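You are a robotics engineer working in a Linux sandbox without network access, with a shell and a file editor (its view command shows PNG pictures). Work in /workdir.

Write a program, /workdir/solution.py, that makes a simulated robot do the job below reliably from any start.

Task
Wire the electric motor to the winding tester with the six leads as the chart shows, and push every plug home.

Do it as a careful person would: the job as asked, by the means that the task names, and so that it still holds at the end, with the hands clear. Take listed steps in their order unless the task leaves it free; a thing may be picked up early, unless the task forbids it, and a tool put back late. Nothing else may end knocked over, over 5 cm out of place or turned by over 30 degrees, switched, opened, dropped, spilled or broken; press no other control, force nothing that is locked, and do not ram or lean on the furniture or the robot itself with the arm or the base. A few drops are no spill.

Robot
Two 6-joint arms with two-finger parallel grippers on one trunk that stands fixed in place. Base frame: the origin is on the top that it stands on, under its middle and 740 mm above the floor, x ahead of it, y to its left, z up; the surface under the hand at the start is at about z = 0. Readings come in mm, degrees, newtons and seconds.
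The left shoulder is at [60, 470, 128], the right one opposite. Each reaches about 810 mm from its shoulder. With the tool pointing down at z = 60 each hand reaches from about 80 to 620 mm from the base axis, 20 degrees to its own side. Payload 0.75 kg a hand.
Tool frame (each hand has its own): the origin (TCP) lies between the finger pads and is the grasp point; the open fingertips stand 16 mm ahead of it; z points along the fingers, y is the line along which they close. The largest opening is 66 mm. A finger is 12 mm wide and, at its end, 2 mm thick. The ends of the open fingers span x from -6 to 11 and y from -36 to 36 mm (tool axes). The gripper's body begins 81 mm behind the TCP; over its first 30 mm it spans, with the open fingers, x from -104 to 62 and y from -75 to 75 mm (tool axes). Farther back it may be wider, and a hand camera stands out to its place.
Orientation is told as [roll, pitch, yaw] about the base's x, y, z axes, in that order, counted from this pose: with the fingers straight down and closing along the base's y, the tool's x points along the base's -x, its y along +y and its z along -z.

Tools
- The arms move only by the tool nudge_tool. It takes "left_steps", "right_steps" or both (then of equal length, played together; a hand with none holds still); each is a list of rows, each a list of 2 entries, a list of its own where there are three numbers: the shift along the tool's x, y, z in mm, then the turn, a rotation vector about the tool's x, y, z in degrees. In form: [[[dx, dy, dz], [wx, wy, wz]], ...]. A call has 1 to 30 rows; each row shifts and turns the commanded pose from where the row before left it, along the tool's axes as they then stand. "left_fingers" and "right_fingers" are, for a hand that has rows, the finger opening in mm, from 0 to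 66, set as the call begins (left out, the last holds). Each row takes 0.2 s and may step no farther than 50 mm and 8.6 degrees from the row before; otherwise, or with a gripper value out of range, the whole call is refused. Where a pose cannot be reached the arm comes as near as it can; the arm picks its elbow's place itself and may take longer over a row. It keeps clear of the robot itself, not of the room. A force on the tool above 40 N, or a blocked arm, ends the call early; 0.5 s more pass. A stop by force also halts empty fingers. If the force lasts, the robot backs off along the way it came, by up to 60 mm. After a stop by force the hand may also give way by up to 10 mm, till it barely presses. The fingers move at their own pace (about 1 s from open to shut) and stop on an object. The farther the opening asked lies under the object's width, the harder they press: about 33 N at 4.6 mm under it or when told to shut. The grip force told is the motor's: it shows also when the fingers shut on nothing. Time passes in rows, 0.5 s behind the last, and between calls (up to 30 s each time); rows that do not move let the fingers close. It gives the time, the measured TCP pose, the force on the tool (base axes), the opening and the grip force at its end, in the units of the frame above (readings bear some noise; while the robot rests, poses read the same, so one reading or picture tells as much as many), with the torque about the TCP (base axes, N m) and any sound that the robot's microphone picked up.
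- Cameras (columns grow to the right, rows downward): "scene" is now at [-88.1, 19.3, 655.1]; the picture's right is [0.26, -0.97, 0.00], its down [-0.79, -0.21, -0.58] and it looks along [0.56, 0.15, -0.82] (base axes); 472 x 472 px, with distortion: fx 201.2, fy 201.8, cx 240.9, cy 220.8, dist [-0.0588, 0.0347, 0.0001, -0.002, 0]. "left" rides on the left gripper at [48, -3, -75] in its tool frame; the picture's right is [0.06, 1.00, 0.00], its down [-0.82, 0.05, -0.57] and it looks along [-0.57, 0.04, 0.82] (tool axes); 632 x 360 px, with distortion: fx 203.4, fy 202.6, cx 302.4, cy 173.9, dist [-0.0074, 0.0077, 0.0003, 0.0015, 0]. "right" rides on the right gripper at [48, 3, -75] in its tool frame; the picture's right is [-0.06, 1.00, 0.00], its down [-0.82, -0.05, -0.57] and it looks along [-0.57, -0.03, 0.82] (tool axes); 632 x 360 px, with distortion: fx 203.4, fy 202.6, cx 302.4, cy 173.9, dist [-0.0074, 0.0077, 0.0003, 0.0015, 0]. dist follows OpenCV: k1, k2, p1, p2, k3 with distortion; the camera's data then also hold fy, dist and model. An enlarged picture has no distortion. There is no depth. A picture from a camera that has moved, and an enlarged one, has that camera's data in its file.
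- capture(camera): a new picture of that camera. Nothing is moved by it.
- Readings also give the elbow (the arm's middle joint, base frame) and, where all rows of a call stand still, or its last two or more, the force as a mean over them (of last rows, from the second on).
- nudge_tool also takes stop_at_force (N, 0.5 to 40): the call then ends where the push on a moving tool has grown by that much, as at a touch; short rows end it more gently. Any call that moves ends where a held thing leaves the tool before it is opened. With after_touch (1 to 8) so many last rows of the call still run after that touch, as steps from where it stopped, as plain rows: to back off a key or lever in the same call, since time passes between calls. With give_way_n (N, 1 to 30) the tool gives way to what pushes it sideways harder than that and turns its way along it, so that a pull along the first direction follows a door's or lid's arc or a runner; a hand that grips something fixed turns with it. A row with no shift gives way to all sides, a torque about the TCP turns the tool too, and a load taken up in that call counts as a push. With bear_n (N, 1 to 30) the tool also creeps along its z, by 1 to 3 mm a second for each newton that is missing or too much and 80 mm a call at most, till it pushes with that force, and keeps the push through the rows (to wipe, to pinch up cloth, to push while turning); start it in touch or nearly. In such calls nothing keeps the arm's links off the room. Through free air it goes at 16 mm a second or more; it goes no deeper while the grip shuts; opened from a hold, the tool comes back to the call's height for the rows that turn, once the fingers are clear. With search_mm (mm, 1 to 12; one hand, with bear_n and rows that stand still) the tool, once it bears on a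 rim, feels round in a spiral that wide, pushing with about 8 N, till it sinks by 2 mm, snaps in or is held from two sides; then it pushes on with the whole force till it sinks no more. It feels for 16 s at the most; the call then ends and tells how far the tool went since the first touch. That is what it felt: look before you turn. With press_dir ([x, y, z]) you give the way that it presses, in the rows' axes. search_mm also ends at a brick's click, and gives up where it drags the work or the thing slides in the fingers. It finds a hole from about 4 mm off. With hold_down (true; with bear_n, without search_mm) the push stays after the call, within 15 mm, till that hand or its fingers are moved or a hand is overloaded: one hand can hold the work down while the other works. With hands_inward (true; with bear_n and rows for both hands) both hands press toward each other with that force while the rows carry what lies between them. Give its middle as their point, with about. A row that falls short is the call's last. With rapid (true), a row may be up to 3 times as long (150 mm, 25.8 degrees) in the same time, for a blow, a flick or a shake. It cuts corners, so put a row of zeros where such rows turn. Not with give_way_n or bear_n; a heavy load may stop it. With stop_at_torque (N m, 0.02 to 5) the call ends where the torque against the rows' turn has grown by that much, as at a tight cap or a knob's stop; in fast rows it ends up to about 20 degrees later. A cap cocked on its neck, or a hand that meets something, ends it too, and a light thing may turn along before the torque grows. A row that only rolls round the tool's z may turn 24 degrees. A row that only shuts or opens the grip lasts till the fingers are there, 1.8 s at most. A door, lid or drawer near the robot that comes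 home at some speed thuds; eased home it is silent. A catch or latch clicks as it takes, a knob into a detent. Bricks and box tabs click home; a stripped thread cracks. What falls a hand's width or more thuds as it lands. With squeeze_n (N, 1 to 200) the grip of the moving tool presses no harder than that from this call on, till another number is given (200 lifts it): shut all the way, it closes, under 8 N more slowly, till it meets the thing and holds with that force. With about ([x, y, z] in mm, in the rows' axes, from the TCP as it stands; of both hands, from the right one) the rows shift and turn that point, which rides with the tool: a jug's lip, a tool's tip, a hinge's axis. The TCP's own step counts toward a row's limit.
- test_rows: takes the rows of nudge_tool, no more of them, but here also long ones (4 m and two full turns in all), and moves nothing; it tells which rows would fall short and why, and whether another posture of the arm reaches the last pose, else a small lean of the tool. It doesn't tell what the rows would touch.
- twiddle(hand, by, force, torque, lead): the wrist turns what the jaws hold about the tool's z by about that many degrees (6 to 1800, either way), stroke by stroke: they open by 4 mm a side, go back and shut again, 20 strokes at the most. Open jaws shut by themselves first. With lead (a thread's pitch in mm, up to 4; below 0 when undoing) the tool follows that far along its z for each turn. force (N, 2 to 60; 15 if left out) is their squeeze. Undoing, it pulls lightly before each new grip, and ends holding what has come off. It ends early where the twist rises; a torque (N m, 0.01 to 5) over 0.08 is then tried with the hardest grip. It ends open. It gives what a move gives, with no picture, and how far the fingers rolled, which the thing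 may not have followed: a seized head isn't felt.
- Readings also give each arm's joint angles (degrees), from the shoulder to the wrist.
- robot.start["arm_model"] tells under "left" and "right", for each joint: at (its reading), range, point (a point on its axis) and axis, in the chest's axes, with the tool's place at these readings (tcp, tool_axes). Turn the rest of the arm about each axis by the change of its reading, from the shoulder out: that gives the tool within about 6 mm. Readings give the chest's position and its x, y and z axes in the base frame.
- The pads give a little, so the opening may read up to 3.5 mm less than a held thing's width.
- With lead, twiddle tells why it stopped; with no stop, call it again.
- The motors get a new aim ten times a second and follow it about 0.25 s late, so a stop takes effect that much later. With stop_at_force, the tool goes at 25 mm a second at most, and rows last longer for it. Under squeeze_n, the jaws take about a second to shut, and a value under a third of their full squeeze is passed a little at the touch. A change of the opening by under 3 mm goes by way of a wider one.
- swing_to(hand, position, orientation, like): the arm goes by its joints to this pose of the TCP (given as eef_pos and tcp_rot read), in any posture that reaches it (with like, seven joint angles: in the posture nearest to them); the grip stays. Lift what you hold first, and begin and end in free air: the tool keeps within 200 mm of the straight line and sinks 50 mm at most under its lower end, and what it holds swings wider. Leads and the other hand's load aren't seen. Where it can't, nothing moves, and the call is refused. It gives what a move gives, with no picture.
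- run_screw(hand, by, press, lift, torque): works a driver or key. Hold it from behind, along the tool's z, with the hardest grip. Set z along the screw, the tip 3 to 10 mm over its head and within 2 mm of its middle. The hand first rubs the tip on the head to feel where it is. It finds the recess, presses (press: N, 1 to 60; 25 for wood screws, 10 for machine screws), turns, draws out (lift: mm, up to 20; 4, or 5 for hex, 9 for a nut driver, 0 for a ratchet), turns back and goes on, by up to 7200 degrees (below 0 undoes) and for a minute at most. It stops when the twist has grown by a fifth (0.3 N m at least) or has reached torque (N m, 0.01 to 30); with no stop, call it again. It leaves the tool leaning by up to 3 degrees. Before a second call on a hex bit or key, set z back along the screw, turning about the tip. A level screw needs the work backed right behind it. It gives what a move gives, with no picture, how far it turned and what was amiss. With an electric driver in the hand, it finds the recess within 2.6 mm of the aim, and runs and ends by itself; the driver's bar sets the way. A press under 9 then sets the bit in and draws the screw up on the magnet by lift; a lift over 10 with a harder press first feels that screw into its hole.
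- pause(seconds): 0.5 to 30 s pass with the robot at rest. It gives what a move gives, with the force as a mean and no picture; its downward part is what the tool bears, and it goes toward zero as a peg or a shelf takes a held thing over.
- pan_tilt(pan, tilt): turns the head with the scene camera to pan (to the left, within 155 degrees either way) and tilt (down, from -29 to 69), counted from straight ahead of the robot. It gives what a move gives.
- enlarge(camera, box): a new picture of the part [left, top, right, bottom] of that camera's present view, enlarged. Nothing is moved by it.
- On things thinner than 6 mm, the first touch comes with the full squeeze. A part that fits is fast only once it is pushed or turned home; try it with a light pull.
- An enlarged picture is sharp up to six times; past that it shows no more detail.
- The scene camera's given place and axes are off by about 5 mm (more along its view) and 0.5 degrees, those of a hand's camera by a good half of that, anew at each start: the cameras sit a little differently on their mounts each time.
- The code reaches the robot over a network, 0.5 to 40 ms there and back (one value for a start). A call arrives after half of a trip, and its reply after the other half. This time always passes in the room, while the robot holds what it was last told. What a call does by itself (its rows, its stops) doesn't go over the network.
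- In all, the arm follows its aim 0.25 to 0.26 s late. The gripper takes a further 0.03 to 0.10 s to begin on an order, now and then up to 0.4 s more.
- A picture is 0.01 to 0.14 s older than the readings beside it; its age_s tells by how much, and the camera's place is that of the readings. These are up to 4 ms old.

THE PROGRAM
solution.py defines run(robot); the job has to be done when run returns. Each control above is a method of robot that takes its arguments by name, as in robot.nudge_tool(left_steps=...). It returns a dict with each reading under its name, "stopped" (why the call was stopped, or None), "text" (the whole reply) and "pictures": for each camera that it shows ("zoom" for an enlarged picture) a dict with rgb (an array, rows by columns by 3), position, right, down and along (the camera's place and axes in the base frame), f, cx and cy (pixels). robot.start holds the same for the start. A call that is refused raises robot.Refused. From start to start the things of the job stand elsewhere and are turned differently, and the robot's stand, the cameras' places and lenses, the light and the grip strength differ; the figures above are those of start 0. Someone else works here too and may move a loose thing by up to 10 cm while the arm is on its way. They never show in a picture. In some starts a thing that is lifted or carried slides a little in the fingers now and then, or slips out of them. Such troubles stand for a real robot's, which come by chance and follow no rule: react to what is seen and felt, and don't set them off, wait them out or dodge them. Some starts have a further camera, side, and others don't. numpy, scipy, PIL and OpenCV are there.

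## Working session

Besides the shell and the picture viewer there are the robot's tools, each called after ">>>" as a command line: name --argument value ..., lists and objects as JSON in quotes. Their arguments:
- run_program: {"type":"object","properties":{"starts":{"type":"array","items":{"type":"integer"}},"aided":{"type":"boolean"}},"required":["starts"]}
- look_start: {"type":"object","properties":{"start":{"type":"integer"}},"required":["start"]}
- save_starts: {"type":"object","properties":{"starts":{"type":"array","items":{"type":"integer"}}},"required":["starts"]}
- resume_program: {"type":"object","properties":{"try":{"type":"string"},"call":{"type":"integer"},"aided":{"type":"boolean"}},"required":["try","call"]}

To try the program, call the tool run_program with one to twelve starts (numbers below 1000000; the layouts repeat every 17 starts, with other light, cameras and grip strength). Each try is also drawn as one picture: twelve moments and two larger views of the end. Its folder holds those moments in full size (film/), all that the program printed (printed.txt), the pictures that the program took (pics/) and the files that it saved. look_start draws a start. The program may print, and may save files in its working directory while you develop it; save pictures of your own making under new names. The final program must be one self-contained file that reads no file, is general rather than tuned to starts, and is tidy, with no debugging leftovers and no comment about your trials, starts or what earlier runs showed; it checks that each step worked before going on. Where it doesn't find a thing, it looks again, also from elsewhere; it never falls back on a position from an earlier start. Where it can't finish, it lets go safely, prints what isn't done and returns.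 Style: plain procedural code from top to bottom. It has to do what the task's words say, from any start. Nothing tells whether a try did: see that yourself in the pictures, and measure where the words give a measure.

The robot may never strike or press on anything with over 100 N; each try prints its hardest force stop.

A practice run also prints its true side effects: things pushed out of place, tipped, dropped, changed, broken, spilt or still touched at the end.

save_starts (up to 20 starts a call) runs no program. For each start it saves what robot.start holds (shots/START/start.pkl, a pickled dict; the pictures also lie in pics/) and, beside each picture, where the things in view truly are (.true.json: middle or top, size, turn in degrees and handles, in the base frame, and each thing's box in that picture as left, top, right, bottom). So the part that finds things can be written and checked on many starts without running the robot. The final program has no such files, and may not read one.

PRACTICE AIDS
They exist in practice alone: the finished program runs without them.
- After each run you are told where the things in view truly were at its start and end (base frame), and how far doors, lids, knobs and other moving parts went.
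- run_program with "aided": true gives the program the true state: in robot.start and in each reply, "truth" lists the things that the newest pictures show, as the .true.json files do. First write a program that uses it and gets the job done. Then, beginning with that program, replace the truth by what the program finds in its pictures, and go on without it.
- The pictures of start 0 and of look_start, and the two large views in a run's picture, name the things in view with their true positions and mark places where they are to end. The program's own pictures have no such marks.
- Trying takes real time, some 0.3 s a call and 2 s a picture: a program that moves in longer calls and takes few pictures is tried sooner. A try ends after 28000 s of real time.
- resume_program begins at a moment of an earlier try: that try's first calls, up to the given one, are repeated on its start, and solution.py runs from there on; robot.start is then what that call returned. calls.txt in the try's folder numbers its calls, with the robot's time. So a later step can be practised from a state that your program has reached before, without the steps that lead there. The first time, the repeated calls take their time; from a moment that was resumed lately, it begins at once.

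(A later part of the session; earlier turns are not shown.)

View /workdir/v/a.png

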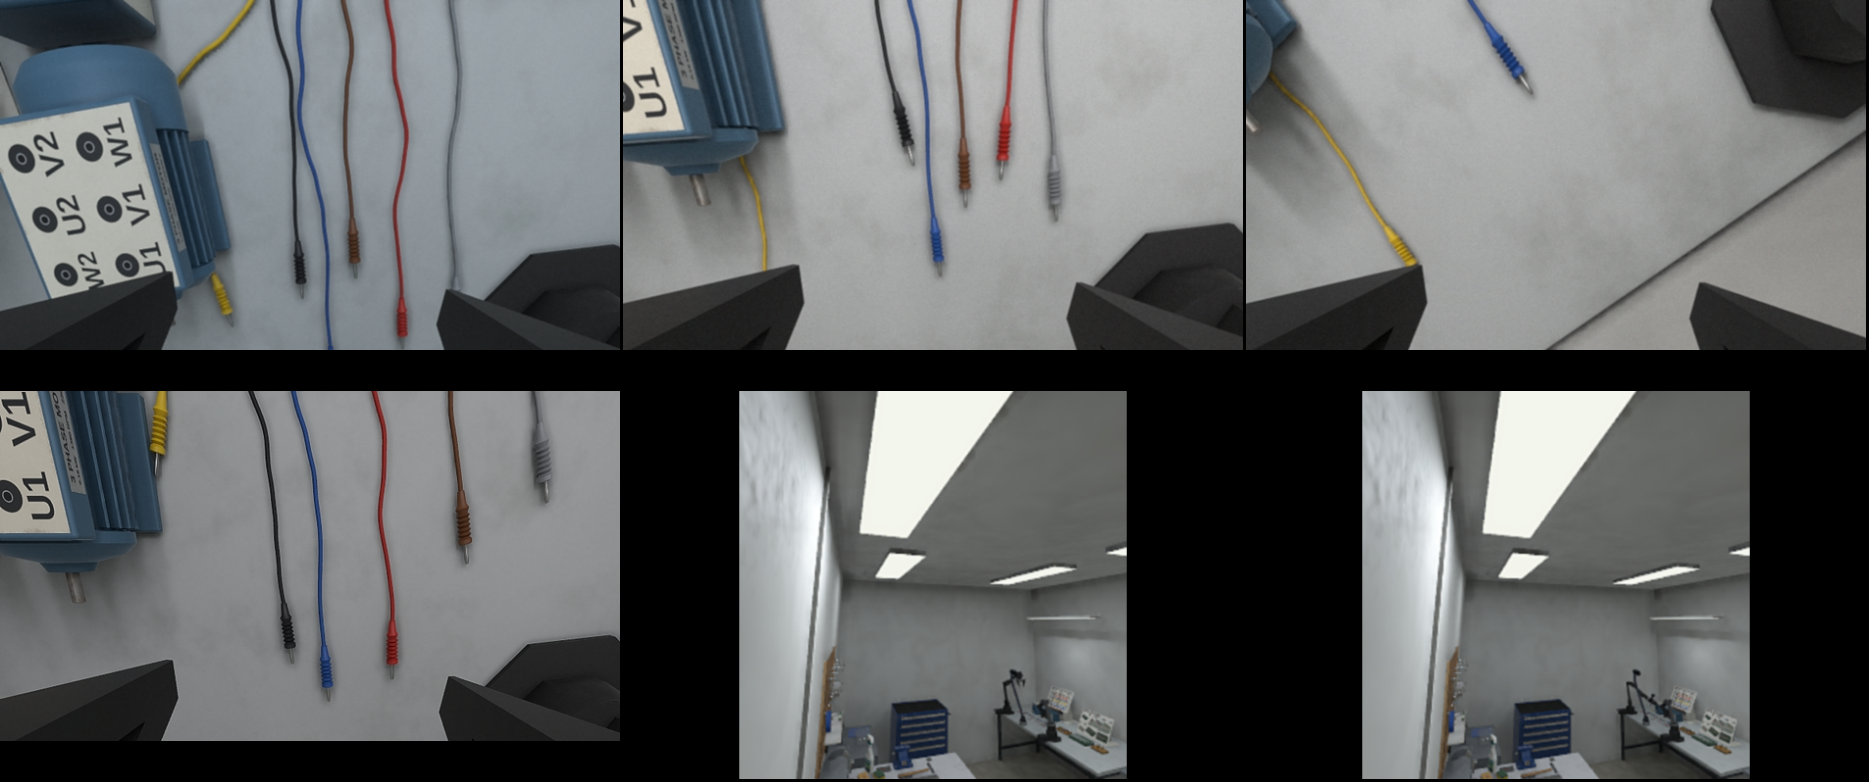

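```bash
cd /workdir && wc -l src/*.py
```

```text
  202 src/p1_arm.py
  174 src/p2_face.py
  108 src/p3_calib.py
  141 src/p4_room.py
  158 src/p5_plug.py
  178 src/p6_pick.py
  156 src/p7_insert.py
   82 src/p8_job.py
 1199 total
```

```bash
cd /workdir && cat src/p1_arm.py src/p4_room.py
```

```text
"""Wire the motor to the winding tester. Lengths are in mm, angles in degrees."""
from itertools import product

import cv2
import numpy as np
from scipy.optimize import least_squares

UP = np.array([0., 0., 1.])
JOINTS = [0, 1, 3, 4, 5, 6]
LEAN = 11.31                           # of the upper arm when the shoulder reads zero
CAMERA = np.array([48., 0., -75.])     # tool frame
TIP = np.array([9.6, 0., 16.])         # leading corner of the fingertips, tool frame


# ---------------------------------------------------------------- geometry

def unit(v):
    return np.asarray(v, float) / np.linalg.norm(v)


def score_of(trial):
    return trial[0]


def turn(vector):
    return cv2.Rodrigues(np.radians(np.asarray(vector, float)))[0]


def turn_of(matrix):
    return np.degrees(cv2.Rodrigues(matrix)[0].ravel())


def about_y(angle):
    c, s = np.cos(np.radians(angle)), np.sin(np.radians(angle))
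    return np.array([[c, 0, s], [0, 1, 0], [-s, 0, c]])


def about_z(angle):
    c, s = np.cos(np.radians(angle)), np.sin(np.radians(angle))
    return np.array([[c, -s, 0], [s, c, 0], [0, 0, 1]])


def heading(v):
    return np.degrees(np.arctan2(v[1], v[0]))


def turn_onto(a, b):
    """The least turn that brings one direction onto another."""
    axis = np.cross(a, b)
    return turn(axis * np.degrees(np.arctan2(np.linalg.norm(axis), a @ b)) / (np.linalg.norm(axis) + 1e-12))


def tool_axes(yaw, tilt, lean=0.):
    """Fingers down, tilted forward along the heading yaw and leant about that heading."""
    return about_z(yaw) @ turn([lean, 0, 0]) @ about_y(180 - tilt)


def links(arm, q):
    """The tool's place and axes, and a point on and the direction of each joint's axis."""
    upper, fore, hand = arm["lengths"]
    a = about_z(q[0])
    b = a @ about_y(q[1] + q[2])
    c = b @ about_z(q[3])
    axes = c @ about_y(q[4]) @ about_z(q[5])
    elbow = arm["shoulder"] + upper * (a @ about_y(q[1] + LEAN))[:, 2]
    wrist = elbow + fore * b[:, 2]
    return (wrist + hand * axes[:, 2], axes,
            np.array([arm["shoulder"], arm["shoulder"], elbow, wrist, wrist, wrist]),
            np.array([a[:, 2], a[:, 1], a[:, 1], b[:, 2], c[:, 1], axes[:, 2]]))


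def forward(arm, q):
    return links(arm, q)[:2]


def postures(arm, place, axes):
    """The joint angles that give a pose, whatever the joints' ranges."""
    upper, fore, hand = arm["lengths"]
    d = place - hand * axes[:, 2] - arm["shoulder"]
    r = np.linalg.norm(d)
    if not 60 < r < upper + fore - 0.1:
        return []
    slope = np.degrees(np.arctan2(np.hypot(d[0], d[1]), d[2]))
    first = slope - np.degrees(np.arccos((upper**2 + r**2 - fore**2) / (2 * upper * r))) - LEAN
    second = slope + np.degrees(np.arccos((fore**2 + r**2 - upper**2) / (2 * fore * r)))
    w = (about_z(heading(d)) @ about_y(second)).T @ axes
    return [np.array([heading(d), first, second - first, heading(s * w[:2, 2]),
                      s * np.degrees(np.arccos(np.clip(w[2, 2], -1, 1))),
                      heading([-s * w[2, 0], s * w[2, 1]])]) for s in (1, -1)]


def nearest_posture(arm, place, axes, near):
    found = [near + (q - near + 180) % 360 - 180 for q in postures(arm, place, axes)]
    return min(found, key=lambda q: np.abs(q - near).sum(), default=None)


def joint_room(arm, q):
    """How far a true posture stays from the joints' ends and from a stretched wrist."""
    read = q - arm["offset"]
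    return min((read - arm["range"][:, 0]).min(), (arm["range"][:, 1] - read).min(), q[4] - 15)


def inverse(arm, place, axes, room=3.):
    found = postures(arm, place, axes)
    if not found:
        return None
    q = (found[0] - arm["offset"] + 180) % 360 - 180 + arm["offset"]
    return q if joint_room(arm, q) >= room else None


# ---------------------------------------------------------------- the arms

def make_arm(robot, name):
    model = robot.start["arm_model"][name]
    points = np.array(model["point"]) + robot.start["chest position"]
    ends = [points[1], points[3], points[5], np.add(model["tcp"], robot.start["chest position"])]
    side = 1 if name == "left" else -1
    arm = dict(robot=robot, name=name, side=side, shoulder=points[1],
               lengths=np.round(np.linalg.norm(np.diff(ends, axis=0), axis=1)),
               range=np.array(model["range"])[JOINTS], signs=np.array([-side, 1, 1, -side, 1, -side]),
               offset=np.zeros(6), mount=np.zeros(6), heard="")
    take_readings(arm, robot.start)
    arm["aim"] = aim_for(arm, arm["read"], 0)
    return arm


def take_readings(arm, reply):
    name = arm["name"]
    roll, pitch, yaw = reply[name + "_tcp_rot"]
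    arm["read pose"] = (np.array(reply[name + "_eef_pos"]),
                        about_z(yaw) @ about_y(pitch) @ turn([roll, 0, 0]) @ about_y(180))
    angles = np.array(reply[name + "_joint angles"])[JOINTS] * arm["signs"]
    finer = nearest_posture(arm, *arm["read pose"], angles)
    arm["read"] = angles if finer is None or np.abs(finer - angles).max() > 2 else finer
    arm["force"] = np.array(reply[name + "_ft_force"])
    arm["width"] = reply[name + "_grip_width"]
    arm["heard"] += str(reply.get("heard", ""))


def posture(arm):
    return arm["read"] + arm["offset"]


def pose(arm):
    return forward(arm, posture(arm))


def friction_band(arm, q):
    """By how much the aim must lead each joint, moving down and moving up, against sag and friction."""
    _, axes, points, _ = links(arm, q)
    middles = np.array([points[1:3].mean(0), points[2:4].mean(0), points[3] + 85 * axes[:, 2]])
    load = (middles - points[1]) @ about_z(q[0])[:, 0] @ [0.0078, 0.0078, 0.0088]
    return (np.array([-0.15, -0.28 - 0.28 * load, -0.74, -0.12, -0.2, -0.15]),
            np.array([0.15, 0.33 - 0.08 * load, -0.02, 0.12, 0.2, 0.15]))


def aim_for(arm, q, step):
    """The aim that leaves the arm in the true posture q after a step of its joints."""
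    down, up = friction_band(arm, q)
    return q - arm["offset"] + (up + down) / 2 + np.clip(step / 0.05, -1, 1) * (up - down) / 2


def rows_through(arm, aims):
    """Rows that carry the commanded pose through these joint aims."""
    rows = []
    for a, b in zip([arm["aim"]] + aims, aims):
        count = 1
        while True:
            poses = [forward(arm, a + (b - a) * i / count) for i in range(count + 1)]
            steps = np.array([[one[1].T @ (two[0] - one[0]), turn_of(one[1].T @ two[1])]
                              for one, two in zip(poses, poses[1:])])
            if (np.linalg.norm(steps, axis=2) < [49, 8.4]).all():
                break
            count += 1
        rows += steps.tolist()
    return rows


def send(arm, aims, fingers=None, rest=0, **options):
    """Move through joint aims. Tells whether the call ran to its end."""
    rows = rows_through(arm, aims) + [[[0, 0, 0], [0, 0, 0]]] * rest
    if fingers is not None:
        options[arm["name"] + "_fingers"] = fingers
    for i in range(0, len(rows), 30):
        reply = arm["robot"].nudge_tool(**{arm["name"] + "_steps": rows[i:i + 30]}, **options)
        take_readings(arm, reply)
        if reply["stopped"]:
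            print(arm["name"], "hand:", reply["stopped"])
            arm["aim"] = arm["read"].copy()
            return False
    arm["aim"] = aims[-1] if aims else arm["aim"]
    return True


def follow(arm, path, fingers=None, rest=0, free=True):
    """Move through true postures. A miss in free air tells how far the aim is off what it is taken for."""
    aims = [aim_for(arm, q, q - last) for last, q in zip([posture(arm)] + path, path)]
    if not send(arm, aims, fingers, rest):
        return False
    if free:
        arm["aim"] = arm["aim"] - 0.75 * np.clip(path[-1] - posture(arm), -2, 2)
    return True


# ---------------------------------------------------------------- keeping clear

def box_points(xs, ys, zs, step=16):
    grids = [np.linspace(a, b, int(np.ceil(abs(b - a) / step)) + 1) for a, b in (xs, ys, zs)]
    return np.array(np.meshgrid(*grids)).reshape(3, -1).T


HAND = np.vstack([box_points((-25, 18), (-75, 75), (-98, -72)), box_points((-65, 12), (-28, 28), (-140, -108)),
                  box_points((-112, -65), (-21, 21), (-138, -97)), box_points((38, 62), (-8, 8), (-90, -70)),
                  box_points((-30, 30), (-35, 35), (-220, -140), 30)])
FINGER = np.array([(x, y, z) for z, xs, thick in ((16, (0, 9.6), 2), (2, (-6, 14), 7), (-18, (-14, 20), 13),
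                                                  (-40, (-24, 27), 20), (-60, (-22, 22), 20))
                   for x in xs for y in (0, thick)])
# Boxes round the devices, in their faces' axes: left, right, bottom, top, back, front.
BULK = [(TESTER, (-120, 120, -43, 67, -110, 0)), (MOTOR, (-62, 62, -60, 44, -40, 0)),
        (MOTOR, (-78, 105, -72, 52, -146, -45)), (MOTOR, (-78, 105, -52, 32, -146, -21)),
        (MOTOR, (-106, -78, -17, -3, -90, -76))]
ROOM = dict(place=np.zeros(3), turned=np.eye(3))
SURROUNDINGS = [(ROOM, (-500, 1000, 578, 1000, 0, 1000))]      # the nearest that the side wall can be
LEAD = 470.                            # how far apart a lead's plugs may be taken


def note_surroundings():
    """Put boxes round the side wall, the chart and the poster, which belong to the motor's workplace."""
    x, y, _ = MOTOR["place"]
    SURROUNDINGS[:] = [(ROOM, box) for box in ((-500, 1000, max(578, y + 390), 1000, 0, 1000),
                                               (x + 80, 1000, y - 500, y + 70, 0, 450),
                                               (x - 40, 1000, -1000, y - 660, 0, 450))]


def hand_points(opening):
    finger = FINGER + [0, opening / 2, 0]
    return np.vstack([HAND, finger, finger * [1, -1, 1]])


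def plugged_bulk(length):
    return [(face, (u - 7, u + 7, v - 7, v + 7, 0, length))
            for face in (TESTER, MOTOR) for u, v, _ in face["sockets"][list(face["plugged"])]]


def room_at(points, bulk):
    """The least distance from these points to the boxes."""
    least = np.inf
    for face, box in bulk:
        if "place" not in face:
            continue
        local = (points - face["place"]) @ face["turned"]
        beyond = np.maximum(np.array(box[::2]) - local, local - box[1::2])
        least = min(least, (np.linalg.norm(np.maximum(beyond, 0), axis=1) + np.minimum(beyond.max(1), 0)).min())
    return least


def hand_room(place, axes, opening):
    """How far the hand stays from the devices, the plugs in them and the surroundings."""
    return room_at(place + hand_points(opening) @ axes.T, BULK + SURROUNDINGS + plugged_bulk(50))


def arm_room(arm, q):
    """How far the arm's links stay from the devices and the surroundings."""
    elbow, wrist = links(arm, q)[2][2:4]
    bend = arm["shoulder"] + 300 * (about_z(q[0]) @ about_y(q[1]))[:, 2]
    return min(room_at(bend[None], SURROUNDINGS) - 58, room_at(np.linspace(elbow, wrist, 6), BULK + SURROUNDINGS) - 42)


def reachable(arm, place, axes, opening, margin):
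    """Whether the arm can take a pose and leave a margin round the hand."""
    q = inverse(arm, place, axes, 4)
    return q is not None and arm_room(arm, q) > 0 and hand_room(place, axes, opening) > margin


def room(arm, q, opening):
    """The room that the hand and a plug in it have, to the table too; that of the arm; and the slack of a fixed lead."""
    place, axes = forward(arm, q)
    points, slack = hand_points(opening), np.inf
    if "plug" in arm:
        tip, way = arm["plug"]
        points = np.vstack([points, tip, tip - 62 * way])
        if arm["anchor"] is not None:
            slack = LEAD - np.linalg.norm(place + axes @ points[-1] - arm["anchor"])
    points = place + points @ axes.T
    return np.array([min(room_at(points, BULK + SURROUNDINGS + plugged_bulk(50)), points[:, 2].min()), arm_room(arm, q), slack])


def shifted(arm, q, shift):
    place, axes = forward(arm, q)
    return nearest_posture(arm, place + shift, axes, q)


def straight(arm, start, goal, step=25):
    """Postures along the straight line between two postures."""
    (a, a_axes), (b, b_axes) = forward(arm, start), forward(arm, goal)
    whole = turn_of(b_axes @ a_axes.T)
    count, path = int(max(np.linalg.norm(b - a) / step, np.linalg.norm(whole) / 8)) + 1, [start]
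    for part in np.arange(1, count + 1) / count:
        path.append(nearest_posture(arm, a + part * (b - a), turn(part * whole) @ a_axes, path[-1]))
    return path[1:]


def route(arm, goal, opening):
    """The lowest way up, across and down that keeps clear of everything and doesn't stretch a lead."""
    start = posture(arm)
    if (room(arm, goal, opening) < (0, 0, -25)).any():
        return None
    needed = np.minimum((25, 0, 0), np.minimum(room(arm, start, opening), room(arm, goal, opening)) - 2)
    inward = [0 * UP]
    if "plug" in arm and arm["anchor"] is not None:
        inward += [far * unit((arm["anchor"] - pose(arm)[0]) * [0, 1, 0]) for far in (60, 130)]
    for up, down in sorted(product((0, 40, 90, 160, 240), repeat=2), key=sum):
        for aside in inward:
            corners = [start, shifted(arm, start, up * UP + aside), shifted(arm, goal, down * UP), goal]
            if any(q is None or joint_room(arm, q) < min(0, joint_room(arm, start)) for q in corners):
                continue
            if all((room(arm, q, opening) >= needed).all() for a, b in zip(corners, corners[1:])
                   for q in np.linspace(a, b, int(np.abs(b - a).max() / 3) + 2)):
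                return (straight(arm, start, corners[1], 35) if up else []) + [corners[1], corners[2]][bool(up):] \
                    + (straight(arm, corners[2], goal, 35) if down else [])
    return None


def travel(arm, goal, fingers=None):
    path = None if goal is None else route(arm, goal, fingers or arm["width"])
    return path is not None and follow(arm, path, fingers, rest=1)


def slide(arm, place, axes, step=20, **options):
    """Move the tool along a straight line."""
    goal = nearest_posture(arm, place, axes, posture(arm))
    return goal is not None and follow(arm, straight(arm, posture(arm), goal, step), **options)


def settle(arm, place, axes, point, way, tolerance):
    """Slide to a pose until a point of the tool is on its line along way, correcting what friction leaves."""
    for _ in range(4):
        if not slide(arm, place, axes):
            return False
        now, now_axes = pose(arm)
        if np.linalg.norm(np.cross(now + now_axes @ point - place - axes @ point, way)) < tolerance:
            break
    return True
```

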